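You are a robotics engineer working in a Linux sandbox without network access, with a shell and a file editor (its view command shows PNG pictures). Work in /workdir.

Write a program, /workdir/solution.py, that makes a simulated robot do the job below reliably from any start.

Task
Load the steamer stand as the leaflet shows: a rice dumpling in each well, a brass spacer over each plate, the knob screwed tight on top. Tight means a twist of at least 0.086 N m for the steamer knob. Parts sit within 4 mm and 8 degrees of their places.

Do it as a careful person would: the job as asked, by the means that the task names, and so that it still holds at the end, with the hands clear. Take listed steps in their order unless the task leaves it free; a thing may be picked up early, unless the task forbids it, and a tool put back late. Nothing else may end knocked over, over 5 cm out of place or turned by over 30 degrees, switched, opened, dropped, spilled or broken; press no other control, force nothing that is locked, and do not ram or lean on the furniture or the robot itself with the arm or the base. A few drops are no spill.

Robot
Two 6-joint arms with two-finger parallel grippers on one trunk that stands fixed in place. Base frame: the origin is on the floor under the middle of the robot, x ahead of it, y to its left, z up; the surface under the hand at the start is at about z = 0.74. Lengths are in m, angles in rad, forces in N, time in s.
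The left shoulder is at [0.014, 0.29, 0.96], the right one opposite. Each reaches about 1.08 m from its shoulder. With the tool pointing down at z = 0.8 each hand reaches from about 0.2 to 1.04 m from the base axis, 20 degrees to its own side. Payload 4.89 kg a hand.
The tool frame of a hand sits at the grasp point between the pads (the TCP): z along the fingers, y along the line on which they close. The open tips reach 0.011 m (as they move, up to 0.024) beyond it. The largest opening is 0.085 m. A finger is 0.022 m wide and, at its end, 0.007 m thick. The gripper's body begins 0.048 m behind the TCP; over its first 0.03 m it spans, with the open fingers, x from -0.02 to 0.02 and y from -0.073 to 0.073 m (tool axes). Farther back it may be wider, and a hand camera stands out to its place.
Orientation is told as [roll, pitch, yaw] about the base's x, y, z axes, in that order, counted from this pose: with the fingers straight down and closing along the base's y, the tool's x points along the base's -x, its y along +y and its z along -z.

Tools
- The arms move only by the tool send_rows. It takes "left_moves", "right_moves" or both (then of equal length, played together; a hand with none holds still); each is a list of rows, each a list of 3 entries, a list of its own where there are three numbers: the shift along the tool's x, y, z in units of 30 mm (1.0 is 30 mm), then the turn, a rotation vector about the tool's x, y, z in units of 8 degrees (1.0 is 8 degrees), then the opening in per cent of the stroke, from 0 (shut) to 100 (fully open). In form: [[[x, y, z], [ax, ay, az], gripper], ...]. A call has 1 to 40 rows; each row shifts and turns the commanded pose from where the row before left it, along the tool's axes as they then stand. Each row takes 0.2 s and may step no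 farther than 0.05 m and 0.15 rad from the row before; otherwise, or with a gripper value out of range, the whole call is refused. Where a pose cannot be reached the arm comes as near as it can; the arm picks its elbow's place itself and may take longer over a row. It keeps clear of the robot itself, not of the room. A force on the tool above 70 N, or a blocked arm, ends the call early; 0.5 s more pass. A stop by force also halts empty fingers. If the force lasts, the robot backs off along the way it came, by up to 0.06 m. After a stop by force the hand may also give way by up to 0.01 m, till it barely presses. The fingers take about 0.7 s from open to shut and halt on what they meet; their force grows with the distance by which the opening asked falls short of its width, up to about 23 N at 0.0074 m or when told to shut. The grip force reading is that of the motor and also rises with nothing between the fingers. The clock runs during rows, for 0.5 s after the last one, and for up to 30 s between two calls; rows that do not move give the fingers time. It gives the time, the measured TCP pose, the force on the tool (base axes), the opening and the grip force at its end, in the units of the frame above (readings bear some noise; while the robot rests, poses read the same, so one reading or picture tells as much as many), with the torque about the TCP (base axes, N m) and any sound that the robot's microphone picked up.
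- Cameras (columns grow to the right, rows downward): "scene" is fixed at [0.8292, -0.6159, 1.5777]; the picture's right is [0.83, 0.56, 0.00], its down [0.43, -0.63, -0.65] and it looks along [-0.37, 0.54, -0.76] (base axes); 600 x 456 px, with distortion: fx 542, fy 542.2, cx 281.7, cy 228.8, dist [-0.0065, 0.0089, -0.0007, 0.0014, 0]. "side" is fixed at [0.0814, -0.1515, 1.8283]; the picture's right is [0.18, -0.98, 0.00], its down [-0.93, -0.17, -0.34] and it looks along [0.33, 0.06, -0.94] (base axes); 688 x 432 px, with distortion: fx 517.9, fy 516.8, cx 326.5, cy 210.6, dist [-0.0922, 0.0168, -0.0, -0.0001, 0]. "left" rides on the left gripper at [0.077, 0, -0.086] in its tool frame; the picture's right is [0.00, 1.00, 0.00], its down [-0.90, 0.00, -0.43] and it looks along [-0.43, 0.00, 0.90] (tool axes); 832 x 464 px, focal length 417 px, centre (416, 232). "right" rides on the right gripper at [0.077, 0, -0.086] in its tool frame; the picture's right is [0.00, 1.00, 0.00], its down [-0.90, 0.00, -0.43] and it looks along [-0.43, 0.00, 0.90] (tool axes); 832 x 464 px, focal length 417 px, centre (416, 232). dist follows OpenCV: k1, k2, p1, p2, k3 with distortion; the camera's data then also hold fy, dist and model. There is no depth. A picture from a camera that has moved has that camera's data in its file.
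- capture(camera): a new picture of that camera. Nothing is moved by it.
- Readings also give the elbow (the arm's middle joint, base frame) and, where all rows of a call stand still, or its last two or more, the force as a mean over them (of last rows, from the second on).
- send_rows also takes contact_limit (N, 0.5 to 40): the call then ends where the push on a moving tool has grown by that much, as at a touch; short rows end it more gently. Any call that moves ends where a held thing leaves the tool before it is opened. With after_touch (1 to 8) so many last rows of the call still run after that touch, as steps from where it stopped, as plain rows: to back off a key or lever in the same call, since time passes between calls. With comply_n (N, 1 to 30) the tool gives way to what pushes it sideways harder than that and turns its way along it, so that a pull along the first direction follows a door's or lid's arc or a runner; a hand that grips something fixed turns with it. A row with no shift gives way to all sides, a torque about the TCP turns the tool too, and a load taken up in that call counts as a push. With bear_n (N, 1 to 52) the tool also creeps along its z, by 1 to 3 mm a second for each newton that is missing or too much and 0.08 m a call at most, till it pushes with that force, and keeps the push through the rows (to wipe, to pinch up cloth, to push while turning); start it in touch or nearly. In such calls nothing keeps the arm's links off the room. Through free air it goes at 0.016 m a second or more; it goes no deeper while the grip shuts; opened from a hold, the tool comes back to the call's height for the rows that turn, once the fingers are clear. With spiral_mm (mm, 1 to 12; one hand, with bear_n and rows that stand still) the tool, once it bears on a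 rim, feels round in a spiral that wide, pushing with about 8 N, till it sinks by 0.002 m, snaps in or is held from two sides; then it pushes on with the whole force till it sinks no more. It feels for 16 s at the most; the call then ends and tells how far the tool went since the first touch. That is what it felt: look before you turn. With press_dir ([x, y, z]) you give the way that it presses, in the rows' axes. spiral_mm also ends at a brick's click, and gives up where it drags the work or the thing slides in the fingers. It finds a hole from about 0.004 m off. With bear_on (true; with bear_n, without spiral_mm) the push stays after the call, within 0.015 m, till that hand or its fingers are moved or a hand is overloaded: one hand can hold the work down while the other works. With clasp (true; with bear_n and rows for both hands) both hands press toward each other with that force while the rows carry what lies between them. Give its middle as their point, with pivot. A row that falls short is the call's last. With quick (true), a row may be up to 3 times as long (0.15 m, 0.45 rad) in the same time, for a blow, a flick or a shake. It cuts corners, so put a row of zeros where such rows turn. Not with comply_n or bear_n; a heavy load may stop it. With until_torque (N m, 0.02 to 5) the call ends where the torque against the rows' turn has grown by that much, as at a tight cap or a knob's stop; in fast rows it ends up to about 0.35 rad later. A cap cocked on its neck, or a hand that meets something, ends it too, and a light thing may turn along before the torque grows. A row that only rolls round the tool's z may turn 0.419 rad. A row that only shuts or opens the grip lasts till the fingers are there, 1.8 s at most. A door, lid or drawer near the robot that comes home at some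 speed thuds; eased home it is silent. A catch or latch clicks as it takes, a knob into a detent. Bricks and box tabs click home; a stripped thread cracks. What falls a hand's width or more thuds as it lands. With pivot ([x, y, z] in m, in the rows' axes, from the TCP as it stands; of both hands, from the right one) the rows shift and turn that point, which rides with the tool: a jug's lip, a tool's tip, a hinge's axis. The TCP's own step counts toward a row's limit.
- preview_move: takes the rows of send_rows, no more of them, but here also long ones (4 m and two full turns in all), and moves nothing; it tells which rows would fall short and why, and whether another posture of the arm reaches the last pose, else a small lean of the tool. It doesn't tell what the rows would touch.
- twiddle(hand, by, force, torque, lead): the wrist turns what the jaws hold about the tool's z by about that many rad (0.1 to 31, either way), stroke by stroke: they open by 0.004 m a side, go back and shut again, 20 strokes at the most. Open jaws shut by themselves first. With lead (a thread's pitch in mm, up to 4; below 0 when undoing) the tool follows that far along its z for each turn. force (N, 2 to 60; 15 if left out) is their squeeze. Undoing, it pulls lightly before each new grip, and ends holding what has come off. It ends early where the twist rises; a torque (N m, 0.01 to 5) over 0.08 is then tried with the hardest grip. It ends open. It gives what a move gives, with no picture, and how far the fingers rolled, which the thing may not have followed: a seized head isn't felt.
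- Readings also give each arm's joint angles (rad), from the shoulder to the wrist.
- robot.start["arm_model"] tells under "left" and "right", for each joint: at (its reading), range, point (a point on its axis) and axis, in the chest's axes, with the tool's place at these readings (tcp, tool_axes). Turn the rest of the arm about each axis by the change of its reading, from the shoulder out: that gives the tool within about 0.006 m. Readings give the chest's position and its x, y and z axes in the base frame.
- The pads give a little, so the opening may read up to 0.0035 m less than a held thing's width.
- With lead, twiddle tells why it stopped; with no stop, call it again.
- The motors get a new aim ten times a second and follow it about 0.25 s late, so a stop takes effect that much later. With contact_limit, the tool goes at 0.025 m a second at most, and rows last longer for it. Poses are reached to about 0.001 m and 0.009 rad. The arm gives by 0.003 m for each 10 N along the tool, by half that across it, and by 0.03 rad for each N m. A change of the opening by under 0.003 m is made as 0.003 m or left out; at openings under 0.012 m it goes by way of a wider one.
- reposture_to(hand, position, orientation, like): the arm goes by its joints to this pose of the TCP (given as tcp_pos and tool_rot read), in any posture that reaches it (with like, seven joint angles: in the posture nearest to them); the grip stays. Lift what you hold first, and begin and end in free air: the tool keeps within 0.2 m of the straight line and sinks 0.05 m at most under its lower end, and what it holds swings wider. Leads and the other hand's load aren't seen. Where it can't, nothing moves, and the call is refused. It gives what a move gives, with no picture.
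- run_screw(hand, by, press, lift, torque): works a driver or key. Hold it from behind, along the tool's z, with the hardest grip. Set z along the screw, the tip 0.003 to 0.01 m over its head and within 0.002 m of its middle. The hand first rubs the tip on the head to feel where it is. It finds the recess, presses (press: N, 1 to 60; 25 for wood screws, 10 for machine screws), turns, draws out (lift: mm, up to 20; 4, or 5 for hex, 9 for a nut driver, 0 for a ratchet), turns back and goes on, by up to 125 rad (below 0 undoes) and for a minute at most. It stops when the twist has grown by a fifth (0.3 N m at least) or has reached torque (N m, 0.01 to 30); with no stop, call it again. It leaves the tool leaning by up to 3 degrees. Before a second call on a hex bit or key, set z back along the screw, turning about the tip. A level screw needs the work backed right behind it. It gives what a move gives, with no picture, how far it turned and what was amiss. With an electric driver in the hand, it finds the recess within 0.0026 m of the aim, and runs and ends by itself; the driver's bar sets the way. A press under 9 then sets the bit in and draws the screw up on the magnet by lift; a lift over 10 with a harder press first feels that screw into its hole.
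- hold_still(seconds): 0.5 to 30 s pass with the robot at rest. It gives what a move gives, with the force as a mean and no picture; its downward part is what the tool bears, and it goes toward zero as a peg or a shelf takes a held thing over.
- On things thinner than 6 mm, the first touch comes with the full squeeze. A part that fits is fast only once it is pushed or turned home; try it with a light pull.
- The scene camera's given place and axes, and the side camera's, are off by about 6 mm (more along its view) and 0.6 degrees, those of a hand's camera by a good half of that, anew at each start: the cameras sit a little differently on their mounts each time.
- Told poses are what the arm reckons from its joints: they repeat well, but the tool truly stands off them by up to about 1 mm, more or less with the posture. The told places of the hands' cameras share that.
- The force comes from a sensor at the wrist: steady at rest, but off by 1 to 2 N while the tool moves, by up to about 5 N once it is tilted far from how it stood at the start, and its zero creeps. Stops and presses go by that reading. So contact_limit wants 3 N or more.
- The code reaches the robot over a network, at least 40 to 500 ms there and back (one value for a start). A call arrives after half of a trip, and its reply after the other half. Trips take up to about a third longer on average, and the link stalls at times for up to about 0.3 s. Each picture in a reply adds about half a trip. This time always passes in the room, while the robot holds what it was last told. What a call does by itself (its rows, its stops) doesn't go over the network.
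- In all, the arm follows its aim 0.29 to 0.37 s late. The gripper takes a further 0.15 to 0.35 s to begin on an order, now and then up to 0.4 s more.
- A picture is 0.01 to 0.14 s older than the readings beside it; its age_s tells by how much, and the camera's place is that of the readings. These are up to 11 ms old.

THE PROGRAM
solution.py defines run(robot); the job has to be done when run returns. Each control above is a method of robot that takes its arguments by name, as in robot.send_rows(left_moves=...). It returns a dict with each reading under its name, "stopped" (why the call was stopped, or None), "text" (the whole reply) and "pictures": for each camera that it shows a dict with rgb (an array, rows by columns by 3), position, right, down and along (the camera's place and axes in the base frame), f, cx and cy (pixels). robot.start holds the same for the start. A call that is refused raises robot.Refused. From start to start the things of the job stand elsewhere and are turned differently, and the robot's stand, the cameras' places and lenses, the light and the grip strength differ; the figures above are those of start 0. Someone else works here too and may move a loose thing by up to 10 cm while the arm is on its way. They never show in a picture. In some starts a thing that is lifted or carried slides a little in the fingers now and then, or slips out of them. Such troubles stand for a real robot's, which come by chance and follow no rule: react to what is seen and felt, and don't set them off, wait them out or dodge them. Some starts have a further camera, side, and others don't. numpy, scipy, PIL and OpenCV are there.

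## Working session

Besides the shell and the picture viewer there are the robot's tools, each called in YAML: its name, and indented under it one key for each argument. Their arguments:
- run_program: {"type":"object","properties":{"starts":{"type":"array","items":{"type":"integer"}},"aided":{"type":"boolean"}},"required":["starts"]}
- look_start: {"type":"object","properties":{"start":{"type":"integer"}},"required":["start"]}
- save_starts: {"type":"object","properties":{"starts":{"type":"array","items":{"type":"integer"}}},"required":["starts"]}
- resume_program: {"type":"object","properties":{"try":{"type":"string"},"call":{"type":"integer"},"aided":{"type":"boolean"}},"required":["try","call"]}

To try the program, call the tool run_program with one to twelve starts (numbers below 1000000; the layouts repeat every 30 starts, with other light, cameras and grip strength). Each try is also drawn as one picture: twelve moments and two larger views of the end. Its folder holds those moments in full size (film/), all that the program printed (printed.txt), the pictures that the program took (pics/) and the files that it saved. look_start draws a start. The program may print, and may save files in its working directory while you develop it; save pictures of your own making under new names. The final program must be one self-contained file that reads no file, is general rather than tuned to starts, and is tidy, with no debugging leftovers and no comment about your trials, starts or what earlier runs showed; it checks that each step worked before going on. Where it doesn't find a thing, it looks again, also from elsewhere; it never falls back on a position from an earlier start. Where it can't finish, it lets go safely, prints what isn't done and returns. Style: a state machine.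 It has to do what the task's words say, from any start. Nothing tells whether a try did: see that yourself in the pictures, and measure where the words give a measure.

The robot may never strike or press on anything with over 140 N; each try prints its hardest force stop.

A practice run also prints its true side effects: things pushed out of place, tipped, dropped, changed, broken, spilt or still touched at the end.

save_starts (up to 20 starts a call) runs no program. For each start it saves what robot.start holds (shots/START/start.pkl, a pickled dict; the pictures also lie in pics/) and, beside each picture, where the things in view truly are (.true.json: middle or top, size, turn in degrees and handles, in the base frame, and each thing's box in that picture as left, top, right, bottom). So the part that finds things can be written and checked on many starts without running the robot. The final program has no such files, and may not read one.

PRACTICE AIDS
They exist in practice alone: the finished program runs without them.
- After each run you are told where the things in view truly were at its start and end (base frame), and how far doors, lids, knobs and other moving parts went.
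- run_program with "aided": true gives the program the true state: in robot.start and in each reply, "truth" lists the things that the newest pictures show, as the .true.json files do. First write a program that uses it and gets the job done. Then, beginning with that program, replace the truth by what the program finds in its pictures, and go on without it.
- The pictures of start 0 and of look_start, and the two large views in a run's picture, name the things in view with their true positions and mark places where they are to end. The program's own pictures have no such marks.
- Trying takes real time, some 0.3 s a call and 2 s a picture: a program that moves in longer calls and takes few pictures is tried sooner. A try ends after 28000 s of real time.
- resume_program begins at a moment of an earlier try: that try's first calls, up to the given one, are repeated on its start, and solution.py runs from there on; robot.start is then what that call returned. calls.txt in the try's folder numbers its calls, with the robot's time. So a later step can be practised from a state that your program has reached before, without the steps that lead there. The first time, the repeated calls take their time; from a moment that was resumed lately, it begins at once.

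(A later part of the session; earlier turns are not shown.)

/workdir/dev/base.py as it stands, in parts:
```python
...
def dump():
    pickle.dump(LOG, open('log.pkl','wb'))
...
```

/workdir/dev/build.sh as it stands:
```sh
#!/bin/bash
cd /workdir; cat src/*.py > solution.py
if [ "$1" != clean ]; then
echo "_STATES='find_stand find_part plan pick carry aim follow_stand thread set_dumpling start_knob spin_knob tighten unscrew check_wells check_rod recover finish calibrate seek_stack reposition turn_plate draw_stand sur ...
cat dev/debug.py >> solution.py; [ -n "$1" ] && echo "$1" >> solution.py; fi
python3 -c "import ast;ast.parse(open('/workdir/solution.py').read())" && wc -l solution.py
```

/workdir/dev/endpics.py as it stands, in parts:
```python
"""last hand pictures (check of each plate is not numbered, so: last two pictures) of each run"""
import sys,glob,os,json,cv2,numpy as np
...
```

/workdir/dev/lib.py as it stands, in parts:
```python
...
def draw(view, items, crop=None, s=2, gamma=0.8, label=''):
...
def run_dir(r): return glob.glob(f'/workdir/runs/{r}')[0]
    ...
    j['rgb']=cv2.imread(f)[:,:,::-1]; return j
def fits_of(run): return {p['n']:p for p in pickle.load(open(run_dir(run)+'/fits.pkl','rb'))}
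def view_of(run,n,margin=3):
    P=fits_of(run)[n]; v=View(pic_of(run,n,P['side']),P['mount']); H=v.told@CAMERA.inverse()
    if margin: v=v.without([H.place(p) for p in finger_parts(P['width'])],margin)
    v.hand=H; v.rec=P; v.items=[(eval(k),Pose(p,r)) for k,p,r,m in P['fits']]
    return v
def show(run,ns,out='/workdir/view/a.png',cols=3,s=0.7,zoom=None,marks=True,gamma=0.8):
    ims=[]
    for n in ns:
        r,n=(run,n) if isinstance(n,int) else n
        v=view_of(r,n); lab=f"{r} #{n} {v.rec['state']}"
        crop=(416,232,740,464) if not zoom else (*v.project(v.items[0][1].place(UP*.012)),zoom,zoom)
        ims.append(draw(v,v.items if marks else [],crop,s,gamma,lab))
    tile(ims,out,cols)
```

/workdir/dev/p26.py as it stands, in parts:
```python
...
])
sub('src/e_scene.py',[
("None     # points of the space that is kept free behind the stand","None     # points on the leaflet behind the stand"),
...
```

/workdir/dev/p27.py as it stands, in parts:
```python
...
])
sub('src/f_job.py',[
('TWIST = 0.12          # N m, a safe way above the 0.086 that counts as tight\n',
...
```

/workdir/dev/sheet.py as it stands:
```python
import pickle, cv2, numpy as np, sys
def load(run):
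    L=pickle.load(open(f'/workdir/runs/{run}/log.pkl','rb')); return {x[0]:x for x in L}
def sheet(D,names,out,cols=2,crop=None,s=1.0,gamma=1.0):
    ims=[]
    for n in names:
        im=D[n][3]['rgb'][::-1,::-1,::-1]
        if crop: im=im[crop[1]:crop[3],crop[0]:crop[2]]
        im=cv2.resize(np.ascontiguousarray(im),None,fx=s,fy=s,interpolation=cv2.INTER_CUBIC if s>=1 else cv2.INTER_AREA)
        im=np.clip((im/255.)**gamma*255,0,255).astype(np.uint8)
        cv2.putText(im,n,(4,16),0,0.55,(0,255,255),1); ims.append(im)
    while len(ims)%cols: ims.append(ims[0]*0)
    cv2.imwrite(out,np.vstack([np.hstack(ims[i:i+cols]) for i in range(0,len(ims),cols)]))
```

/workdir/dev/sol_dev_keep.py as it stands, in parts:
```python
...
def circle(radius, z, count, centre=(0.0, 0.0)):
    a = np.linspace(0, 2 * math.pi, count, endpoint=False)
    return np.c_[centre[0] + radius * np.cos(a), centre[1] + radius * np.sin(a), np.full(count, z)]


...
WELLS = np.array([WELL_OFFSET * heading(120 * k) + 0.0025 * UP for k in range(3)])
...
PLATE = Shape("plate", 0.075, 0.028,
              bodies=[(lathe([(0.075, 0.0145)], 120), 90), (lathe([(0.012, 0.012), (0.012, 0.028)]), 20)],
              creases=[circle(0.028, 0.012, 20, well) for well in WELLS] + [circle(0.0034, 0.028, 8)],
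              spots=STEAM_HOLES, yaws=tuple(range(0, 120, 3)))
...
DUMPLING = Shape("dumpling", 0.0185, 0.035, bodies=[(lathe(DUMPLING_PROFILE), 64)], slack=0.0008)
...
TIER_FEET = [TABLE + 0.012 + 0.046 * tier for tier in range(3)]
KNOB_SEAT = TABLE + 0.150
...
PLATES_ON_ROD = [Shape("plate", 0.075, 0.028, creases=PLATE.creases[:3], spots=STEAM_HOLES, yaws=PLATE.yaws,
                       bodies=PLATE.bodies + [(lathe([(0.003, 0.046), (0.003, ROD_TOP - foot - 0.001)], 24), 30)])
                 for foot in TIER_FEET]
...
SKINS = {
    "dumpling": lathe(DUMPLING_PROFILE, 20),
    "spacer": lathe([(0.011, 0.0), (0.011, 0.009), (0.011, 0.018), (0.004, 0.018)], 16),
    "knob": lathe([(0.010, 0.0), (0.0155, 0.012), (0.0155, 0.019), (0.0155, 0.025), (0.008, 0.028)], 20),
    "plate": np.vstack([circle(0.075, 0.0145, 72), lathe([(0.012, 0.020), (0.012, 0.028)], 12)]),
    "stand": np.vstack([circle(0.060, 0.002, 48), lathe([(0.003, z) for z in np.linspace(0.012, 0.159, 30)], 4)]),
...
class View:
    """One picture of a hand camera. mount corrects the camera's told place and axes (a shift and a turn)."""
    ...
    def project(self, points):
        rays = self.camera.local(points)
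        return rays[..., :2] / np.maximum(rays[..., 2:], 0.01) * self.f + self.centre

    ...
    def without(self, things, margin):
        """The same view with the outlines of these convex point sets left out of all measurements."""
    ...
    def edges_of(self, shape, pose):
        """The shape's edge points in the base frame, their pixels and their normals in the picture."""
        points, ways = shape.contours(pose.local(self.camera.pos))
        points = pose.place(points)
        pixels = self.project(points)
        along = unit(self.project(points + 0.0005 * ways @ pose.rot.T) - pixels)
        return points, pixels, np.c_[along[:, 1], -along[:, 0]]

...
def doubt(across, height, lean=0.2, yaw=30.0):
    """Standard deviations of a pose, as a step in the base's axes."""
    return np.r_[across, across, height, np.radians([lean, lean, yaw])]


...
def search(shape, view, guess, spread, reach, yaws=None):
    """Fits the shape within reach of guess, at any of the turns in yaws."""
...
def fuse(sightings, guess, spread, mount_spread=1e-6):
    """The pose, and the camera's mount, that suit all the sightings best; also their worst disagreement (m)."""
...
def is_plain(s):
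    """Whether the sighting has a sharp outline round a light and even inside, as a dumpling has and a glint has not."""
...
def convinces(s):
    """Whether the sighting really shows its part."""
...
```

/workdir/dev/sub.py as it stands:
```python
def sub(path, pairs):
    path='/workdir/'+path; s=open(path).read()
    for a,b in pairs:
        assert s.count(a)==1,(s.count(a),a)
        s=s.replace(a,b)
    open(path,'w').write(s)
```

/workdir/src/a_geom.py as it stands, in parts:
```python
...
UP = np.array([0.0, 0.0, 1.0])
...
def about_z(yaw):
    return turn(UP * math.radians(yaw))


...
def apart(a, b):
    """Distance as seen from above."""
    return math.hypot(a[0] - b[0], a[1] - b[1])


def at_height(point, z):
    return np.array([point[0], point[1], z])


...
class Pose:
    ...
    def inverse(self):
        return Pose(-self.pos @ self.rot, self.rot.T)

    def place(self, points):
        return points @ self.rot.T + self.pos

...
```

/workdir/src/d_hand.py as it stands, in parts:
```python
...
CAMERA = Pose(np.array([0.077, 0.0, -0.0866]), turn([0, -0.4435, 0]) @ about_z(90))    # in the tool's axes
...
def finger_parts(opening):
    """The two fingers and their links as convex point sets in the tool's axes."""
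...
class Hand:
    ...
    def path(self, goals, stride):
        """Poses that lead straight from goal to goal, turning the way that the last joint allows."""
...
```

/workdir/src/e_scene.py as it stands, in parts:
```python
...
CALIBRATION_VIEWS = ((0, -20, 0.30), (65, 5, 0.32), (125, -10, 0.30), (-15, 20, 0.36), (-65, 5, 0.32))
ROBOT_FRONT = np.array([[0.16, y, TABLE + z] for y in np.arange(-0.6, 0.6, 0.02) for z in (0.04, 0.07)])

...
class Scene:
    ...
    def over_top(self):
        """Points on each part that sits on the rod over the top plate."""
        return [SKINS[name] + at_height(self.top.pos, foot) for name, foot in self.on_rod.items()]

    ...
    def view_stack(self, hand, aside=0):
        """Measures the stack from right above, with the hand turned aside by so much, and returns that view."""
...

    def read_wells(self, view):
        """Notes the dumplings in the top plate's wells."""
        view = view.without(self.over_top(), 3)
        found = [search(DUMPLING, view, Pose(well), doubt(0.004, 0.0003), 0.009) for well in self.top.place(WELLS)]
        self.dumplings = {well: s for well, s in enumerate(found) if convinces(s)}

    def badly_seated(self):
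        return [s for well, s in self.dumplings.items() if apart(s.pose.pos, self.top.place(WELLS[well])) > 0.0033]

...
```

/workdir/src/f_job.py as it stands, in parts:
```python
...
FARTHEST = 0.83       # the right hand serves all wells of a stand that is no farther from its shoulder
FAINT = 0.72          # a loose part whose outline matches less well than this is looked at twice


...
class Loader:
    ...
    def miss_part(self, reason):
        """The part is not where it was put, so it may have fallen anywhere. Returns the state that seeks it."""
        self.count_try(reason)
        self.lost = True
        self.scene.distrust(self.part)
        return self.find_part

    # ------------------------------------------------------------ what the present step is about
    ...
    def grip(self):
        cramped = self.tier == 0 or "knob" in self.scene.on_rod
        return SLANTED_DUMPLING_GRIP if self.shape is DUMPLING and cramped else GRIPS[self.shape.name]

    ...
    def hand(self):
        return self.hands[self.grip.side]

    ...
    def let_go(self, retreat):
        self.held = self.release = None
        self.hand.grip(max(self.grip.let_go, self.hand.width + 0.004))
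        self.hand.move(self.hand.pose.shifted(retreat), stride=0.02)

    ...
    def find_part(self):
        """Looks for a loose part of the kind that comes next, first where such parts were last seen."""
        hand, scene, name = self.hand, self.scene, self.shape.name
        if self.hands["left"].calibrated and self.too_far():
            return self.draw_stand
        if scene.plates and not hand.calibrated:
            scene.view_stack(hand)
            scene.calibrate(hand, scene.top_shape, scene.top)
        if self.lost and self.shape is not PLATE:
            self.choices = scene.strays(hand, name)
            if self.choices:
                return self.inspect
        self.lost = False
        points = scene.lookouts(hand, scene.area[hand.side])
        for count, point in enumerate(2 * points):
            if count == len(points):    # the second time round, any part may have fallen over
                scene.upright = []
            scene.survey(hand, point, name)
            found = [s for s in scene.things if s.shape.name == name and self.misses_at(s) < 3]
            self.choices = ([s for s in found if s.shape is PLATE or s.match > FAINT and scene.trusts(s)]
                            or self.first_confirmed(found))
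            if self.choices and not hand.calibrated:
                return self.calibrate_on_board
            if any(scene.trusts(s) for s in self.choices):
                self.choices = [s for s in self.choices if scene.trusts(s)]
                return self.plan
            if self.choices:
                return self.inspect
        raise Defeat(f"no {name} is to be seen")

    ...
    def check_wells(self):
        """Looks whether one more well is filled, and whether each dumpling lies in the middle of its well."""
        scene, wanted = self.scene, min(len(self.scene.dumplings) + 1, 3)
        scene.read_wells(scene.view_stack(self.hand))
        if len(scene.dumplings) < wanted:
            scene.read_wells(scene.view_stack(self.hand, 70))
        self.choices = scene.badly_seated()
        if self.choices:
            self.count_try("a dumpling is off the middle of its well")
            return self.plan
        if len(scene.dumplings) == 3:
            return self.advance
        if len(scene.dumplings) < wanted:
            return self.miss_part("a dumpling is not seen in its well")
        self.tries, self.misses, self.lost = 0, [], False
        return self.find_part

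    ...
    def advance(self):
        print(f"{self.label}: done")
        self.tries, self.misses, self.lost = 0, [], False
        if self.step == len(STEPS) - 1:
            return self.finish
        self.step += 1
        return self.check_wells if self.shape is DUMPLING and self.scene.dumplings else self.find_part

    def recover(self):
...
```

```bash
cd /workdir; cat > dev/q1.py <<'E'
exec(open('/workdir/dev/lib.py').read())
def V(run,n,side,m=np.zeros(6),w=0.085):
    f=f'{run_dir(run)}/pics/{n:03d}_{side}'; j=json.load(open(f+'.json')); j['rgb']=cv2.imread(f+'.png')[:,:,::-1]
    v=View(j,m); H=v.told@CAMERA.inverse(); return v.without([H.place(p) for p in finger_parts(w)],3)
R='042_start208'
g=Pose(np.array([0.442,0.049,TIER_FEET[0]]))
S=[search(PLATES_ON_ROD[0],V(R,n,'right'),g,doubt(0.01,0.006,3),0.016,range(-60,60,3)) for n in (69,72,76,79,83)]
print([(round(s.match,2),s.spots,round(s.pose.yaw)) for s in S])
p,m,w=fuse(S,Pose(g.pos,about_z(S[0].pose.yaw)),doubt(0.01,0.01,0.3),np.repeat([0.004,0.006],3)); print(p.pos,m*1000,w)
v=V(R,159,'right',m)
t=search(PLATES_ON_ROD[0],v,p,doubt(0.004,0.001,0.5),0.012,(-6,-3,0,3,6)); print(t.match,t.pose.pos*1000,t.pose.yaw)
top=Pose(at_height(t.pose.pos,TIER_FEET[0]),about_z(t.pose.yaw))
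F=[search(DUMPLING,v,Pose(wl),doubt(0.004,0.0003),0.009) for wl in top.place(WELLS)]
for s,wl in zip(F,top.place(WELLS)): print(round(s.match,2),round(s.shown,2),convinces(s),is_plain(s),round(apart(s.pose.pos,wl)*1000,1))
cv2.imwrite('/workdir/view/a.png',draw(v,[(DUMPLING,s.pose) for s in F],(416,232,240,240),3))
E
python3 dev/q1.py; cat dev/debug.py
```

```text
[(np.float64(0.83), 18, -28), (np.float64(0.86), 17, -28), (np.float64(0.83), 16, -28), (np.float64(0.82), 17, -29), (np.float64(0.86), 18, -28)]
[0.44 0.05 0.75] [ 2.35  0.1   0.71 -2.04  4.01 -0.33] 0.00031080776773816766
0.83 [441.46  49.23 752.61] -28.350705262825315
0.86 1.0 True True 0.7
0.5 1.0 False False 9.6
1.0 1.0 True True 1.9


# ======== dev only ========
import pickle, time, json, traceback
np.set_printoptions(precision=1, suppress=True, linewidth=200)
_LOG = open('log.txt', 'w'); _ST = {'n': 0, 'truth': [], 't': 0, 'pics': []}
def log(*a): print(*a, file=_LOG, flush=True)
class _Robot:
    def __init__(s, r): s._r = r; s.start = r.start; s.Refused = r.Refused
    def __getattr__(s, name):
        f = getattr(s._r, name)
        def call(**kw):
            r = f(**kw); _ST['n'] += 1
            if r.get('truth'): _ST['truth'] = r['truth']
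            _ST['t'] = r.get('time_s', _ST['t'])
            if name == 'hold_still': log(f"    #{_ST['n']} still g={r['right_gripper_force']} T={r['right_torque'][2]} {r.get('heard') or ''}")
            elif name == 'preview_move':
                if 'fall short' in r['text']: log('    preview:', r['text'][:150])
            elif name != 'capture':
                sd = 'left' if 'left_moves' in kw or kw.get('hand') == 'left' else 'right'
                extra = {k: v for k, v in r.items() if not k.startswith(('left_', 'right_', 'chest')) and 'joints allow' not in k and not k.startswith(('head pan', 'stopped in')) and k not in ('text', 'pictures', 'truth', 'time_s') and v is not None}
                opts = {k: v for k, v in kw.items() if not k.endswith('_moves') and k != 'press_dir'}
                log(f"    #{_ST['n']} t={_ST['t']} {sd[0]} {np.array(r[sd+'_tcp_pos'])*1000} w={r[sd+'_gripper_width']*1000:.1f} g={r[sd+'_gripper_force']} Fz={r[sd+'_force'][2]}" + (f" T={r[sd+'_torque'][2]}" if 'bear_on' in kw else ''), *[f'{k}={v}' for k, v in opts.items()], str(extra).replace('; the commanded pose is now the measured one', '').replace('the force on the tool changed by as much as was asked', 'TOUCH') if extra else '')
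            return r
        return call
def _near(shape, pose):
    name = {'plate': 'steamer plate', 'dumpling': 'rice dumpling', 'spacer': 'brass spacer', 'stand': 'steamer stand'}.get(shape.name, 'knob')
    c = pose.place(UP * shape.height / 2)
    T = [t for t in _ST['truth'] if name in t['name']]
    if not T: return ''
    t = min(T, key=lambda t: np.linalg.norm(t['centre'] - c))
    return f"err={(c - t['centre']) * 1000} tilt={t['tilt']}" + (f" dyaw={wrap(pose.yaw - t['yaw'] - 90, 120):.1f}" if shape.name == 'plate' else '')
def _desc(s): return f"{s.shape.name} m={s.match:.2f} sh={s.shown:.2f} sp={s.spots} p={s.pose.pos*1000} lean={s.pose.lean:.1f} {_near(s.shape, s.pose)}"
_look0 = Hand.look
def _look(self, *a, **k):
    v = _look0(self, *a, **k); v.tag = _ST['n']
    log(f"    #{_ST['n']} look {self.side} yaw={bearing(self.pose.rot[:,1])-90:.0f}")
    _ST['pics'].append(dict(n=_ST['n'], side=self.side, mount=self.mount, width=self.width, cal=self.calibrated, fits=[], state=_ST.get('state')))
    return v
Hand.look = _look
_best0, _detect0 = best_fit, detect
def best_fit(shape, view, *a, **k):
    s = _best0(shape, view, *a, **k)
    if not _ST.get('quiet'):
        log('      fit', _desc(s), 'OK' if convinces(s) else 'no'); _rec(s)
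    return s
def _rec(s):
    key = [k for k, v in globals().items() if v is s.shape] or [f'PLATES_ON_ROD[{PLATES_ON_ROD.index(s.shape)}]' if s.shape in PLATES_ON_ROD else f'TUMBLES["{s.shape.name}"].shape']
    _ST['pics'][-1]['fits'].append((key[0], s.pose.pos, s.pose.rot, s.match))
def detect(shape, view, *a, **k):
    _ST['quiet'] = True; F = _detect0(shape, view, *a, **k); _ST['quiet'] = False
    log('      detect', shape.name, ' '.join(f'{s.match:.2f}@{s.pose.pos[0]:.3f},{s.pose.pos[1]:.3f}' for s in F))
    for s in F: _rec(s)
    return F
def _wrap_state(name):
    C = Loader if hasattr(Loader, name) else Scene; f = getattr(C, name)
    def g(me, *a, **k):
        self = _ST['L']; sc = self.scene
        _ST['state'] = f'{name} {self.label}'; log(f"{name} [{self.label}] t={_ST['t']} call={_ST['n']} cpu={time.process_time():.0f}")
        try: r = f(me, *a, **k)
        except Exception as e: log('  !!', type(e).__name__, e); raise
        if name == 'plan' and self.grasp is not None: log(f"      grasp p={self.grasp.pos*1000} yaw={bearing(self.grasp.rot[:,1])-90:.0f} twist={self.hand.twist(self.grasp):.0f} well={self.well} seat_yaw={wrap(sc.top.yaw+self.seat_yaw):.0f} gap={1000*clearance(self.grasp,self.grip.open_to,self.grip.width,sc.obstacles(self.part)):.1f}")
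        if name == 'survey_leaflet': log('      leaflet', (sc.leaflet[176] - sc.top.pos) * 1000)
        if name == 'calibrate': log('      mount', a[0].mount * 1000)
        if name == 'check_wells' and sc.dumplings: log('      wells', {w: (s.pose.pos - sc.top.place(WELLS[w])) * 1000 for w, s in sc.dumplings.items()}, 'last', self.well)
        return r
    g.__name__ = name; setattr(C, name, g)
for _n in _STATES: _wrap_state(_n) if hasattr(Loader, _n) or hasattr(Scene, _n) else None
_held0, _top0 = Loader.sight_held, Scene.note_top
def _held(self, view):
    before = self.held; _held0(self, view); d = (self.hand.pose @ self.held).step_from(self.hand.pose @ before)
    log(f"      held {self.held.pos*1000} moved {d[:3]*1000} {np.degrees(d[3:])} {_near(self.shape, self.hand.pose @ self.held)}")
def _top(self, hand, S):
    _top0(self, hand, S); log(f"      top {self.top.pos*1000} yaw={self.top.yaw:.1f} {_near(self.top_shape, self.top)}")
Loader.sight_held, Scene.note_top = _held, _top
_att0, _fallen0 = attitude, detect_fallen
def attitude(tumble, views, point):
    _ST['quiet'] = True; pose, m = _att0(tumble, views, point); _ST['quiet'] = False
    log(f"      attitude m={m:.2f} lean={pose.lean:.0f} az={bearing(pose.rot[:,2]):.0f} at {tumble.middle(pose)*1000} {_near(tumble.shape, pose)}")
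    for P in _ST['pics'][-len(views):]: P['fits'].append((f'TUMBLES["{tumble.shape.name}"].shape', pose.pos, pose.rot, m)); P['point'] = point
    return pose, m
def detect_fallen(tumble, view, z):
    F = _fallen0(tumble, view, z)
    log('      fallen', tumble.shape.name, ' '.join(f'{s.match:.2f}@{middle_of(s)[0]:.3f},{middle_of(s)[1]:.3f}' for s in distinct(F))); return F
def _hook(L): pass
def _judge(robot, L):
    T = []
    for cam in ('scene', 'side'):
        try: T += [t for t in robot.capture(camera=cam).get('truth') or [] if not any(np.allclose(t['centre'], u['centre'], atol=2e-3) and t['name'] == u['name'] for u in T)]
        except Exception: pass
    of = lambda n: sorted([t for t in T if t['name'] == n], key=lambda t: t['centre'][2])
    P = of('steamer plate')
    if not P: return
    c = np.array(P[0]['centre']); wells = [Pose(np.array(p['centre']) - 0.014 * UP, about_z(p['yaw'] + 90)).place(WELLS) for p in P]
    log('JUDGE plates', [(p['centre'][2], round(wrap(p['yaw'] - P[0]['yaw'] - 60 * k, 120)), p['tilt']) for k, p in enumerate(P)],
        'dumplings', [(round(1000 * np.linalg.norm(np.vstack(wells) + 0.0175 * UP - d['centre'], axis=1).min(), 1), d['tilt']) for d in of('rice dumpling')],
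        'spacers', [(s['centre'][2], round(1000 * apart(s['centre'], c), 1), s['tilt']) for s in of('brass spacer')])
def _resume(L, step, plates, top, yaw, left, right, back):
    sc = L.scene; L.step = step; sc.plates = plates; sc.top = Pose(np.array(top) / 1000, about_z(yaw))
    for h, m in ((L.hands['left'], left), (L.hands['right'], right)):
        if m: h.mount, h.calibrated = np.array(m) / 1000, True
    sc.leaflet = Pose(at_height(sc.top.pos, TABLE) + (back, 0, 0)).place(SKINS['leaflet'])
    for h in L.hands.values(): h.keep_off = sc.leaflet
    sc.area = {side: sc.top.pos + (-0.02, 0.27 * hand.sign, 0) for side, hand in L.hands.items()}
    L.find_stand = L.find_part
def run(robot):
    if 'arm_model' not in robot.start:
        print('no arm_model'); robot.start['arm_model'] = {s: {'point': [[0.06, 0.42 * k, 0]]} for s, k in (('left', 1), ('right', -1))}
    L = _ST['L'] = Loader(_Robot(robot)); _hook(L)
    try: L.run(); _judge(robot, L)
    except Exception: log(traceback.format_exc()); print(traceback.format_exc()[-900:])
    finally: pickle.dump(_ST['pics'], open('fits.pkl', 'wb'))
```

View /workdir/view/a.png

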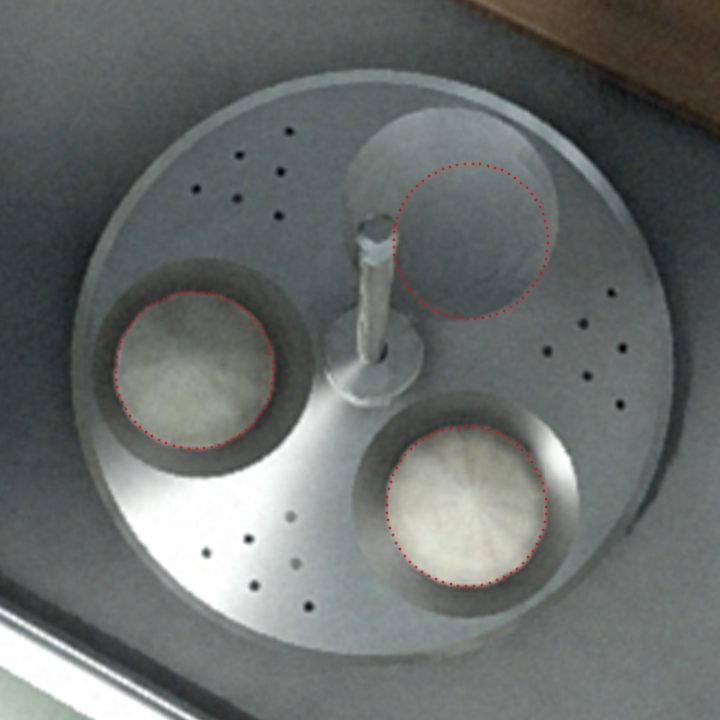

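```bash
cd /workdir; cat > dev/q2.py <<'E'
exec(open('/workdir/dev/lib.py').read())
rows=[]
for d in sorted(glob.glob('/workdir/runs/0[2-4]*')):
    r=os.path.basename(d)
    if int(r[:3])<20 or not os.path.exists(d+'/fits.pkl'): continue
    for n,P in fits_of(r).items():
        if not (P['state'] or '').startswith('check_wells'): continue
        D=[f for f in P['fits'] if f[0]=='DUMPLING']; T=[f for f in P['fits'] if f[0].startswith('PLATES_ON')]
        if len(D)!=3 or not T: continue
        try: v=view_of(r,n)
        except Exception as e: print(r,n,e); continue
        k=int(T[-1][0][-2]); tp=Pose(T[-1][1],T[-1][2]); top=Pose(at_height(tp.pos,TIER_FEET[k]),about_z(tp.yaw))
        lab=P['state']; over=[]
        if 'check of' in lab or 'last' in lab: over.append(SKINS['spacer']+at_height(top.pos,TIER_FEET[k]+PLATE.height))
        if 'last' in lab: over.append(SKINS['knob']+at_height(top.pos,KNOB_SEAT))
        v=v.without(over,3)
        for i,wl in enumerate(top.place(WELLS)):
            s=search(DUMPLING,v,Pose(wl),doubt(0.004,0.0003),0.009)
            px=v.project(wl+UP*0.012); crop=cv2.getRectSubPix(v.rgb.astype(np.uint8),(110,110),(float(px[0]),float(px[1])))
            _,o,_=v.edges_of(DUMPLING,s.pose)
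            rows.append(dict(r=r,n=n,lab=lab,m=s.match,sh=s.shown,c=bool(convinces(s)),pl=bool(is_plain(s)),off=apart(s.pose.pos,wl)*1000,crop=crop,o=o-px+54.5))
pickle.dump(rows,open('/workdir/dev/wells.pkl','wb')); print(len(rows))
E
time python3 dev/q2.py 2>&1 | tail; python3 - <<'E'
import pickle,numpy as np
R=pickle.load(open('/workdir/dev/wells.pkl','rb'))
for lo in np.arange(0,1.0,0.05):
    S=[r for r in R if lo<=r['m']<lo+0.05+(lo>0.94)]
    if S: print(f"{lo:.2f} n={len(S)} conv={sum(r['c'] for r in S)} plain={sum(r['pl'] for r in S)} off<3.3={sum(r['off']<3.3 for r in S)} off>6={sum(r['off']>6 for r in S)}")
E
```

```text
747
0.20 n=20 conv=0 plain=0 off<3.3=0 off>6=20
0.25 n=93 conv=0 plain=0 off<3.3=0 off>6=91
0.30 n=54 conv=0 plain=0 off<3.3=0 off>6=54
0.35 n=30 conv=0 plain=0 off<3.3=0 off>6=30
0.40 n=9 conv=0 plain=0 off<3.3=0 off>6=9
0.45 n=5 conv=0 plain=0 off<3.3=0 off>6=5
0.50 n=5 conv=1 plain=1 off<3.3=0 off>6=5
0.55 n=1 conv=1 plain=0 off<3.3=0 off>6=1
0.60 n=1 conv=1 plain=1 off<3.3=0 off>6=1
0.65 n=3 conv=3 plain=3 off<3.3=3 off>6=0
0.70 n=14 conv=14 plain=14 off<3.3=14 off>6=0
0.75 n=26 conv=26 plain=26 off<3.3=25 off>6=0
0.80 n=22 conv=22 plain=22 off<3.3=22 off>6=0
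0.85 n=62 conv=62 plain=61 off<3.3=61 off>6=1
0.90 n=94 conv=94 plain=94 off<3.3=94 off>6=0
0.95 n=313 conv=313 plain=313 off<3.3=313 off>6=0
real	0m27.931s
user	0m26.243s
sys	0m0.628s
```

```bash
cd /workdir; python3 - <<'E'
import pickle,numpy as np,cv2
R=pickle.load(open('/workdir/dev/wells.pkl','rb'))
S=sorted([r for r in R if 0.45<=r['m']<0.72 or (r['c'] and (not r['pl'] or r['off']>3.3))],key=lambda r:r['m'])
ims=[]
for r in S:
    im=cv2.resize(r['crop'][:,:,::-1],None,fx=2,fy=2)
    for u in r['o'][::2]: cv2.circle(im,tuple(int(x) for x in (u+.5)*2),1,(0,0,255),-1)
    cv2.putText(im,f"{r['m']:.2f} c{int(r['c'])} p{int(r['pl'])} {r['off']:.1f}",(2,14),0,0.5,(0,255,255),1); cv2.putText(im,f"{r['r']} {r['n']}",(2,214),0,0.45,(0,255,255),1); ims.append(im)
while len(ims)%7: ims.append(ims[0]*0)
cv2.imwrite('/workdir/view/a.png',np.vstack([np.hstack(ims[i:i+7]) for i in range(0,len(ims),7)]))
E
```

```text
(no output)
```

View /workdir/view/a.png

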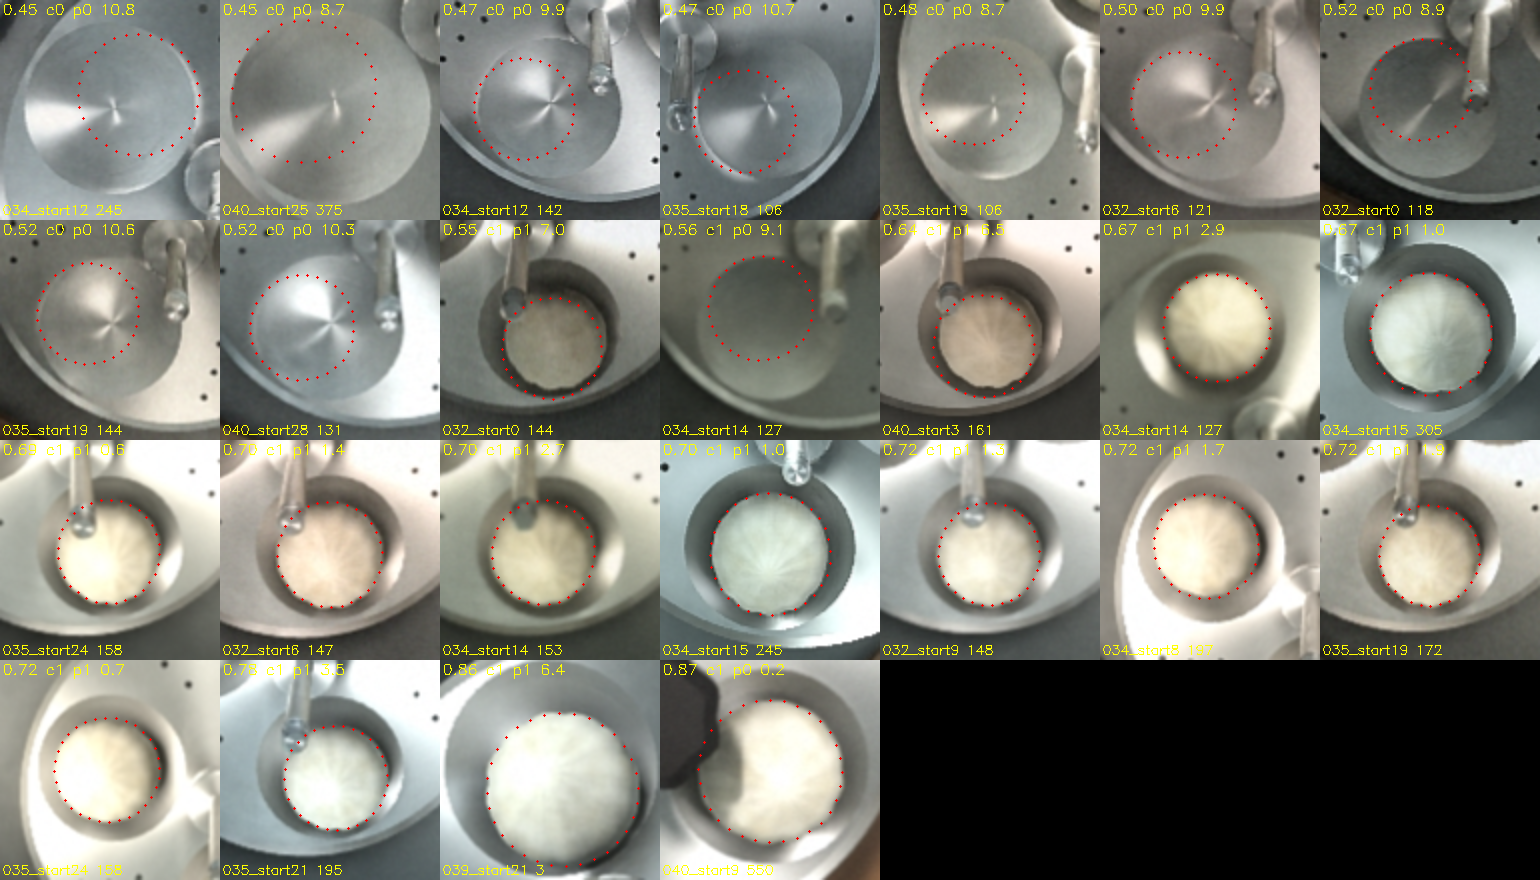

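```bash
cd /workdir; grep -A22 '#144 look' runs/032_start0/log.txt | cut -c1-190; echo; grep -A22 '#161 look' runs/040_start3/log.txt | cut -c1-190
```

```text
    #144 look right yaw=-46
      fit plate m=0.86 sh=1.00 sp=18 p=[448.1  27.3 752.9] lean=0.3 err=[-1.   0.3  0.9] tilt=0 dyaw=-0.5 OK
      top [448.1  27.2 752.5] yaw=88.5 err=[-1.   0.2  0.5] tilt=0 dyaw=-0.5
      fit dumpling m=0.84 sh=1.00 sp=0 p=[449.4  70.5 754.9] lean=0.0 err=[-0.6 -0.5  0.4] tilt=1 OK
      fit dumpling m=0.86 sh=1.00 sp=0 p=[410.6   6.3 754.8] lean=0.0 err=[-0.4 -0.7  0.3] tilt=0 OK
      fit dumpling m=0.86 sh=1.00 sp=0 p=[487.8   4.7 755.2] lean=0.0 err=[-0.2 -0.3  0.7] tilt=4 OK
      wells {0: array([ 0.2,  0.8, -0.1]), 1: array([-0.2, -0.7, -0. ]), 2: array([ 3.5, -0.3,  0.1])} last 0 -71
plan [dumpling of tier 1] t=203.7 call=144 cpu=19
      grasp p=[491.2   1.8 790.2] yaw=-220 twist=113 well=2 seat_yaw=129 gap=6.6
pick [dumpling of tier 1] t=203.7 call=146 cpu=19
    #147 t=211.0 r [492.9   1.4 834.6] w=48.0 g=0.2 Fz=0.8 
    #148 look right yaw=-220
      fit dumpling m=0.91 sh=1.00 sp=0 p=[485.5   5.9 755.4] lean=0.0 err=[-2.5  0.9  0.9] tilt=4 OK
    #149 t=212.2 r [490.    3.  818.6] w=48.0 g=0.1 Fz=1.0 
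    #150 t=214.2 r [490.3   3.3 790. ] w=48.0 g=0.1 Fz=0.7 contact_limit=3.5 
    #151 t=215.6 r [490.3   3.3 790. ] w=35.7 g=0.2 Fz=1.2 
    #152 still g=0.7 T=0.02 
    #153 still g=0.7 T=0.01 
    #154 still g=0.5 T=0.01 
    #155 still g=0.4 T=0.02 
    #156 still g=0.3 T=0.01 
carry [dumpling of tier 1] t=221.3 call=156 cpu=19
    #157 t=223.7 r [488.    0.  960.1] w=35.7 g=0.4 Fz=0.2 

    #161 look right yaw=-49
      fit plate m=0.87 sh=1.00 sp=18 p=[544.4  65.9 751.7] lean=0.2 err=[-0.6  0.9 -0.3] tilt=0 dyaw=-0.1 OK
      top [544.4  65.9 751.9] yaw=88.9 err=[-0.6  0.9 -0.1] tilt=0 dyaw=-0.1
      fit dumpling m=0.81 sh=1.00 sp=0 p=[547.1 109.3 754.2] lean=0.0 err=[ 0.1  0.3 -0.3] tilt=3 OK
      fit dumpling m=0.86 sh=1.00 sp=0 p=[506.6  44.9 754.3] lean=0.0 err=[-0.4 -0.1 -0.2] tilt=0 OK
      fit dumpling m=0.64 sh=1.00 sp=0 p=[582.9  37.8 754.4] lean=0.0 err=[ 0.9 -4.2 -0.1] tilt=2 OK
      wells {0: array([ 1.9,  0.9, -0.1]), 1: array([-0.6, -0.5, -0. ]), 2: array([ 2.1, -6.2,  0. ])} last 0
plan [dumplings on plate 1] t=264.3 call=161 cpu=23
      grasp p=[586.4  34.9 789.5] yaw=-220 twist=114 well=2 seat_yaw=129 gap=7.0
pick [dumplings on plate 1] t=264.3 call=163 cpu=23
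    #164 t=273.1 r [585.8  34.6 834. ] w=47.1 g=0.0 Fz=-0.2 
    #165 look right yaw=-220
      fit dumpling m=0.97 sh=1.00 sp=0 p=[580.7  44.1 754.6] lean=0.0 err=[-1.3  2.1  0.1] tilt=2 OK
plan [dumplings on plate 1] t=273.1 call=165 cpu=23
      grasp p=[583.6  40.6 789.2] yaw=-230 twist=104 well=2 seat_yaw=129 gap=7.0
pick [dumplings on plate 1] t=273.1 call=167 cpu=24
    #168 t=277.7 r [584.9  39.9 834.1] w=47.1 g=0.1 Fz=0.0 
    #169 look right yaw=-230
      fit dumpling m=0.95 sh=1.00 sp=0 p=[580.9  44.2 754.8] lean=0.0 err=[-1.1  2.2  0.3] tilt=2 OK
    #170 t=279.7 r [584.6  39.4 817.4] w=47.1 g=0.0 Fz=-0.1 
    #171 t=281.9 r [584.4  39.4 789.2] w=47.1 g=0.0 Fz=0.1 contact_limit=3.5 
    #172 t=283.6 r [584.3  39.5 789.3] w=35.7 g=1.1 Fz=-0.1 
    #173 still g=0.1 T=0.01 
```

```bash
cd /workdir; cat src/d_hand.py
```

```text
# ---------------------------------------------------------------- the hands

FULL_OPENING = 0.085
FINGERS_DOWN = np.diag([-1.0, 1.0, -1.0])
CAMERA = Pose(np.array([0.077, 0.0, -0.0866]), turn([0, -0.4435, 0]) @ about_z(90))    # in the tool's axes
WRIST = np.array([0.0, 0.0, -0.242])
TRAVEL_HEIGHT = ROD_TOP + 0.062    # the hand, and what it holds, pass over the stand at this height


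class Trouble(Exception):
    """A step went wrong; the program takes stock and tries it again."""


class Defeat(Exception):
    """The job cannot be finished."""


def tool(yaw, tilt=0.0):
    """The tool's axes. A tilt above zero swings the fingers ahead, away from the camera's side."""
    return about_z(yaw) @ about_y(-tilt) @ FINGERS_DOWN


def yaw_of(pose):
    return bearing(pose.rot[:, 1]) - 90


def raised(pose):
    return Pose(at_height(pose.pos, max(pose.pos[2], TRAVEL_HEIGHT)), pose.rot)


def box(x, y, z):
    return np.array([[i, j, k] for i in x for j in y for k in z], float)


def finger_tip(opening):
    """How far the finger tips reach beyond the TCP."""
    return math.sqrt(0.057 ** 2 - (opening / 2 - 0.0055) ** 2) - 0.034


def finger_parts(opening):
    """The two fingers and their links as convex point sets in the tool's axes."""
    inner, tip = opening / 2, finger_tip(opening)
    pad = np.vstack([box((-0.011, 0.011), (inner, inner + 0.0075), (tip,)),
                     box((-0.011, 0.011), (inner, inner + 0.017), (tip - 0.0375,))])
    link = np.vstack([box((-0.016, 0.016), (inner, inner + 0.027), (tip - 0.041,)),
                      box((-0.0195, 0.0195), (0.0, min(inner + 0.043, 0.073)), (-0.075,))])
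    return [part * (1, side, 1) for part in (pad, link) for side in (1, -1)]


def clearance(pose, opening, width, points):
    """How near the points come to the hand while its fingers go from opening to width; below zero they are inside."""
    inner, outer, tip = width / 2, opening / 2, finger_tip(width)
    blocks = np.array([    # least and greatest x, |y| and z
        [(-0.011, inner, tip - 0.010), (0.011, outer + 0.0085, tip)],
        [(-0.011, inner, tip - 0.024), (0.011, outer + 0.0130, tip - 0.010)],
        [(-0.012, inner, tip - 0.042), (0.012, outer + 0.0170, tip - 0.024)],
        [(-0.020, -1.00, -0.085), (0.020, outer + 0.0450, tip - 0.042)],
        [(-0.0375, -1.0, -0.180), (0.0375, 0.050, -0.085)],
        [(-0.055, -1.00, -0.122), (0.100, 0.030, -0.084)],
        [(-0.070, -1.00, -0.300), (0.070, 0.070, -0.180)]])
    local = pose.local(points)
    local[:, 1] = np.abs(local[:, 1])
    local = local[(local[:, 1] < 0.10) & (np.abs(local[:, 0]) < 0.13) & (local[:, 2] < 0.05)][:, None]
    beyond = np.maximum(blocks[:, 0] - local, local - blocks[:, 1])
    return np.min(np.linalg.norm(np.maximum(beyond, 0), axis=2) + np.minimum(beyond.max(2), 0), initial=0.03)


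class Hand:
    """One arm with its gripper and camera."""

    def __init__(self, robot, side):
        self.robot, self.side = robot, side
        self.sign = 1 if side == "left" else -1
        self.base = np.array(robot.start["arm_model"][side]["point"][0])
        self.mount, self.calibrated = np.zeros(6), False
        self.bias = np.zeros(6)    # the camera's account of the tool's pose, less the arm's
        self.keep_off = np.zeros((0, 3))    # points on the leaflet
        self.note(robot.start)
        self.opening = min(self.width, FULL_OPENING)

    def note(self, reply):
        self.reading = Pose(np.array(reply[self.side + "_tcp_pos"], float),
                            Rotation.from_euler("xyz", reply[self.side + "_tool_rot"]).as_matrix() @ FINGERS_DOWN)
        self.pose = self.reading.stepped(self.bias)
        self.width = reply[self.side + "_gripper_width"]
        self.squeeze = reply[self.side + "_gripper_force"]
        self.torque = reply[self.side + "_torque"][2]

    def look(self, hide_fingers=True):
        view = View(self.robot.capture(camera=self.side)["pictures"][self.side], self.mount)
        self.pose = view.told @ CAMERA.inverse()
        self.bias = self.pose.step_from(self.reading)
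        return self.without_fingers(view) if hide_fingers else view

    def without_fingers(self, view):
        return view.without([self.pose.place(part) for part in finger_parts(self.width)], 3 if self.calibrated else 16)

    def neutral(self, pose):
        """The yaw at which the arm's last joint is in the middle of its range."""
        wrist = pose.place(WRIST) - self.base
        return bearing(wrist) + self.sign * math.degrees(math.asin(min(0.134 / math.hypot(*wrist[:2]), 1)))

    def twist(self, pose):
        return wrap(yaw_of(pose) - self.neutral(pose))

    def leeway(self, pose):
        return clearance(pose, FULL_OPENING, 0.0, self.keep_off)

    def elbow_room(self, pose):
        """How far the wrist is outside the circle round the shoulder in which the arm would meet itself."""
        sideways = pose.rot[:, 2] @ heading(self.neutral(pose) + 90)
        return apart(pose.place(WRIST), self.base) - 0.272 - 0.04 * sideways ** 2

    def suits(self, pose):
        """A quick test: the last joint is off its ends, the wrist off the shoulder and the hand off the leaflet."""
        return abs(self.twist(pose)) < 160 and self.elbow_room(pose) > 0.004 and self.leeway(pose) > 0.01

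    def viewpoint(self, target, distance, tilt, yaw):
        """The pose in which the camera looks straight at target."""
        rot = tool(yaw, tilt)
        return Pose(target - rot @ CAMERA.place(UP * distance), rot)

    def path(self, goals, stride):
        """Poses that lead straight from goal to goal, turning the way that the last joint allows."""
        poses = []
        for start, goal in zip([self.pose, *goals], goals):
            first, last = (self.neutral(pose) + self.twist(pose) for pose in (start, goal))
            upright = about_z(-first) @ start.rot
            lean = turn_of(about_z(-last) @ goal.rot @ upright.T)
            angle = math.hypot(math.radians(last - first), np.linalg.norm(lean))
            count = max(1, math.ceil(max(np.linalg.norm(goal.pos - start.pos), 0.3 * angle) / stride))
            poses += [Pose(start.pos + share * (goal.pos - start.pos),
                           about_z(first + share * (last - first)) @ turn(share * lean) @ upright)
                      for share in np.arange(1, count + 1) / count]
        return poses

    def rows(self, goals, stride):
        poses = self.path(goals, stride)
        steps = [here.inverse() @ there for here, there in zip([self.pose, *poses], poses)]
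        return [[(step.pos / 0.03).tolist(), (np.degrees(turn_of(step.rot)) / 8).tolist(), self.percent]
                for step in steps]

    @property
    def percent(self):
        return float(100 * self.opening / FULL_OPENING)

    def reaches(self, goals):
        """Whether the arm can go from goal to goal, and stays off the leaflet."""
        if min(map(self.leeway, self.path(goals, 0.04))) < min(0.003, self.leeway(self.pose)):
            return False
        stride = 0.06
        while len(self.path(goals, stride)) > 40:
            stride *= 1.3
        return "fall short" not in self.robot.preview_move(**{self.side + "_moves": self.rows(goals, stride)})["text"]

    def send(self, rows, **options):
        """Plays the rows and tells whether the stop that the options ask for has ended them."""
        reply = self.robot.send_rows(**{self.side + "_moves": rows}, **options)
        self.note(reply)
        if any("out of reach" in key for key in reply):
            raise Trouble(f"the {self.side} hand fell short of its pose")
        if reply["stopped"] and (not options or "left the tool" in reply["stopped"]):
            raise Trouble(reply["stopped"].split(";")[0])
        return bool(reply["stopped"])

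    def move(self, *goals, opening=None, stride=0.04):
        if opening is not None:
            self.opening = opening
        rows = self.rows(goals, stride)
        for first in range(0, len(rows), 40):
            self.send(rows[first:first + 40])

    def feel(self, goal, force, stride=0.005):
        """Goes toward goal till the push grows by force; tells whether it did."""
        return self.send(self.rows([goal], stride)[:40], contact_limit=force)

    def descend(self, goal, force, stride=0.005):
        """Goes down to goal; tells whether it is held up on the way. A touch counts once it is felt twice."""
        while self.feel(goal, force, stride) and self.pose.pos[2] > goal.pos[2] + 0.003:
            height = self.pose.pos[2]
            if not self.feel(goal, force, 0.002):
                break
            if self.pose.pos[2] > max(height - 0.004, goal.pos[2] + 0.003):
                return True
        return False

    def grip(self, opening):
        self.opening = opening
        for _ in range(3):
            reply = self.robot.send_rows(**{self.side + "_moves": [[[0, 0, 0], [0, 0, 0], self.percent]]})
            self.note(reply)
            if not reply["stopped"]:
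                break

    def at_rest(self):
        """The hand with new readings, taken at rest."""
        self.note(self.robot.hold_still(seconds=0.5))
        return self

    def twiddle(self, by, torque):
        """Spins what is between the fingers along its thread. Tells how far, and whether that ended early."""
        reply = self.robot.twiddle(hand=self.side, by=by, force=15, torque=torque, lead=math.copysign(1.0, by))
        self.note(reply)
        self.opening = 0.0 if self.squeeze > 3 else self.width
        return abs(reply.get("fingers rolled", 0.0)), bool(reply["stopped"])

    def pinch(self, opening):
        """Shuts the fingers so that they only just press a soft thing. Each try starts from open fingers."""
        for narrower in np.arange(7) * 0.0006:
            self.grip(opening - narrower)
            if np.mean([self.at_rest().squeeze for _ in range(5)]) > 0.45:
                return
            self.grip(opening + 0.006)
        raise Trouble("the fingers find nothing to hold")

    def route(self, goal):
        """The way to goal that passes over everything on the table."""
        if apart(goal.pos, self.pose.pos) < 0.01 and np.allclose(goal.rot, self.pose.rot, atol=0.1):
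            return [goal]
        return [raised(pose) for pose in (self.pose, goal) if pose.pos[2] < TRAVEL_HEIGHT - 0.005] + [goal]

    def travel(self, goal, opening=None):
        self.move(*self.route(goal), opening=opening)

    def lift(self):
        """Goes straight up to the height of travel; from the edge of the arm's reach it first goes a little aside."""
        shifts = [np.zeros(3)] + [way * heading(yaw) for way in (0.008, 0.025) for yaw in range(0, 360, 45)]
        starts = (self.pose.shifted(shift) for shift in shifts)
        start = next((start for start in starts if self.reaches([start, raised(start)])), self.pose)
        self.move(start, raised(start), stride=0.02)

    def look_from(self, goal):
        """The view from goal, or None if the arm cannot get there."""
        if not (self.suits(goal) and self.reaches(self.route(goal))):
            return None
        self.travel(goal, FULL_OPENING)
        return self.look()

    def watch(self, target, distance, tilt, yaw):
        """A view of target from above; a more slanting one where the arm is too short, or else None."""
        ways = [(tilt, yaw)] + [(tilt + more, bearing(target - self.base)) for more in (0, 15, 30, 45)]
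        views = (self.look_from(raised(self.viewpoint(target, distance, *way))) for way in ways)
        return next(filter(None, views), None)

    def park(self):
        goal = Pose(np.array([0.45, 0.56 * self.sign, TABLE + 0.34]), tool(0))
        if np.linalg.norm(goal.pos - self.pose.pos) > 0.02:
            self.travel(goal)
```

```bash
cd /workdir; cp -r src dev/src_041; python3 - <<'E'
import sys; sys.path.insert(0,'dev')
from sub import sub
sub('src/e_scene.py',[('''    def read_wells(self, view):
        """Notes the dumplings in the top plate's wells."""
        view = view.without(self.over_top(), 3)
        found = [search(DUMPLING, view, Pose(well), doubt(0.004, 0.0003), 0.009) for well in self.top.place(WELLS)]
        self.dumplings = {well: s for well, s in enumerate(found) if convinces(s)}
''','''    def read_wells(self, *views):
        """Notes the dumplings in the top plate's wells. The rim of an empty well also gives a faint outline."""
        views, self.dumplings = [view.without(self.over_top(), 3) for view in views], {}
        for well, place in enumerate(self.top.place(WELLS)):
            found = [search(DUMPLING, view, Pose(place), doubt(0.004, 0.0003), 0.009) for view in views]
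            found = [s for s in found if convinces(s) and (s.match > FAINT or is_plain(s))]
            if found:
                self.dumplings[well] = max(found, key=lambda s: s.match)
'''),
('''ROBOT_FRONT =''','''FAINT = 0.72    # an outline that matches less well than this needs further proof
ROBOT_FRONT =''')])
sub('src/f_job.py',[('''FAINT = 0.72          # a loose part whose outline matches less well than this is looked at twice
''',''),
('''        scene.read_wells(scene.view_stack(self.hand))
        if len(scene.dumplings) < wanted:
            scene.read_wells(scene.view_stack(self.hand, 70))
''','''        view = scene.view_stack(self.hand)
        scene.read_wells(view)
        if len(scene.dumplings) < wanted or scene.badly_seated():
            scene.read_wells(view, scene.view_stack(self.hand, 70))
'''),
('''        if scene.plates and not hand.calibrated:
            scene.view_stack(hand)
''','''        if self.shape is DUMPLING and len(scene.dumplings) == 3:
            return self.check_wells
        if scene.plates and not hand.calibrated:
            scene.view_stack(hand)
'''),
('''        self.held = self.release = None
        self.hand.grip(max(''','''        self.held = self.release = None
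        self.lost |= apart(self.hand.pose.pos, self.scene.top.pos) < PLATE.radius
        self.hand.grip(max('''),
('''        return self.check_wells if self.shape is DUMPLING and self.scene.dumplings else self.find_part
''','''        return self.find_part
'''),
])
E
dev/build.sh; cat dev/rep.py; python3 -c "
from PIL import Image
ims=[Image.open(f'runs/042_start208/pics/{n}_right.png').convert('RGB') for n in ('090','095','100','105')]
W,H=ims[0].size
o=Image.new('RGB',(2*W,2*H))
for i,im in enumerate(ims): o.paste(im,((i%2)*W,(i//2)*H))
o.resize((1248,696)).save('view/a.png')"
```

```text
2048 solution.py
import sys,re,glob
for r in sorted(glob.glob(f'/workdir/runs/{sys.argv[1]}*')):
    try: L=open(r+'/log.txt').read().split('\n')
    except Exception: continue
    print('==',r.split('/')[-1], [l for l in L if re.match(r'\w+ \[',l)][-1])
    st=''
    for i,l in enumerate(L):
        if re.match(r'\w+ \[',l): st=re.sub(r' cpu.*','',l)
        if '!!' in l: print('  ',i+1,st,l.strip()[:110])
        elif l.startswith('JUDGE'): print('  ',l.replace('np.float64','').replace('((','(').replace('), (',' | ').replace('), ',',').replace(', ',','))
        elif 'spiral_mm' in l: print('  ',i+1,st,'SPIRAL')
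        elif 'attitude' in l: print('  ',i+1,l.strip()[:120])
        elif re.match(r'follow_stand|reposition|draw_stand',l): print('  ',i+1,st)
        elif 'held [' in l:
            m=re.search(r'moved \[([^\]]*)\] \[([^\]]*)\]',l); d=[abs(float(x)) for x in m[1].split()]; a=[abs(float(x)) for x in m[2].split()]
            if max(d)>2.5 or max(a)>4: print('  ',i+1,st,l.strip()[:130])
```

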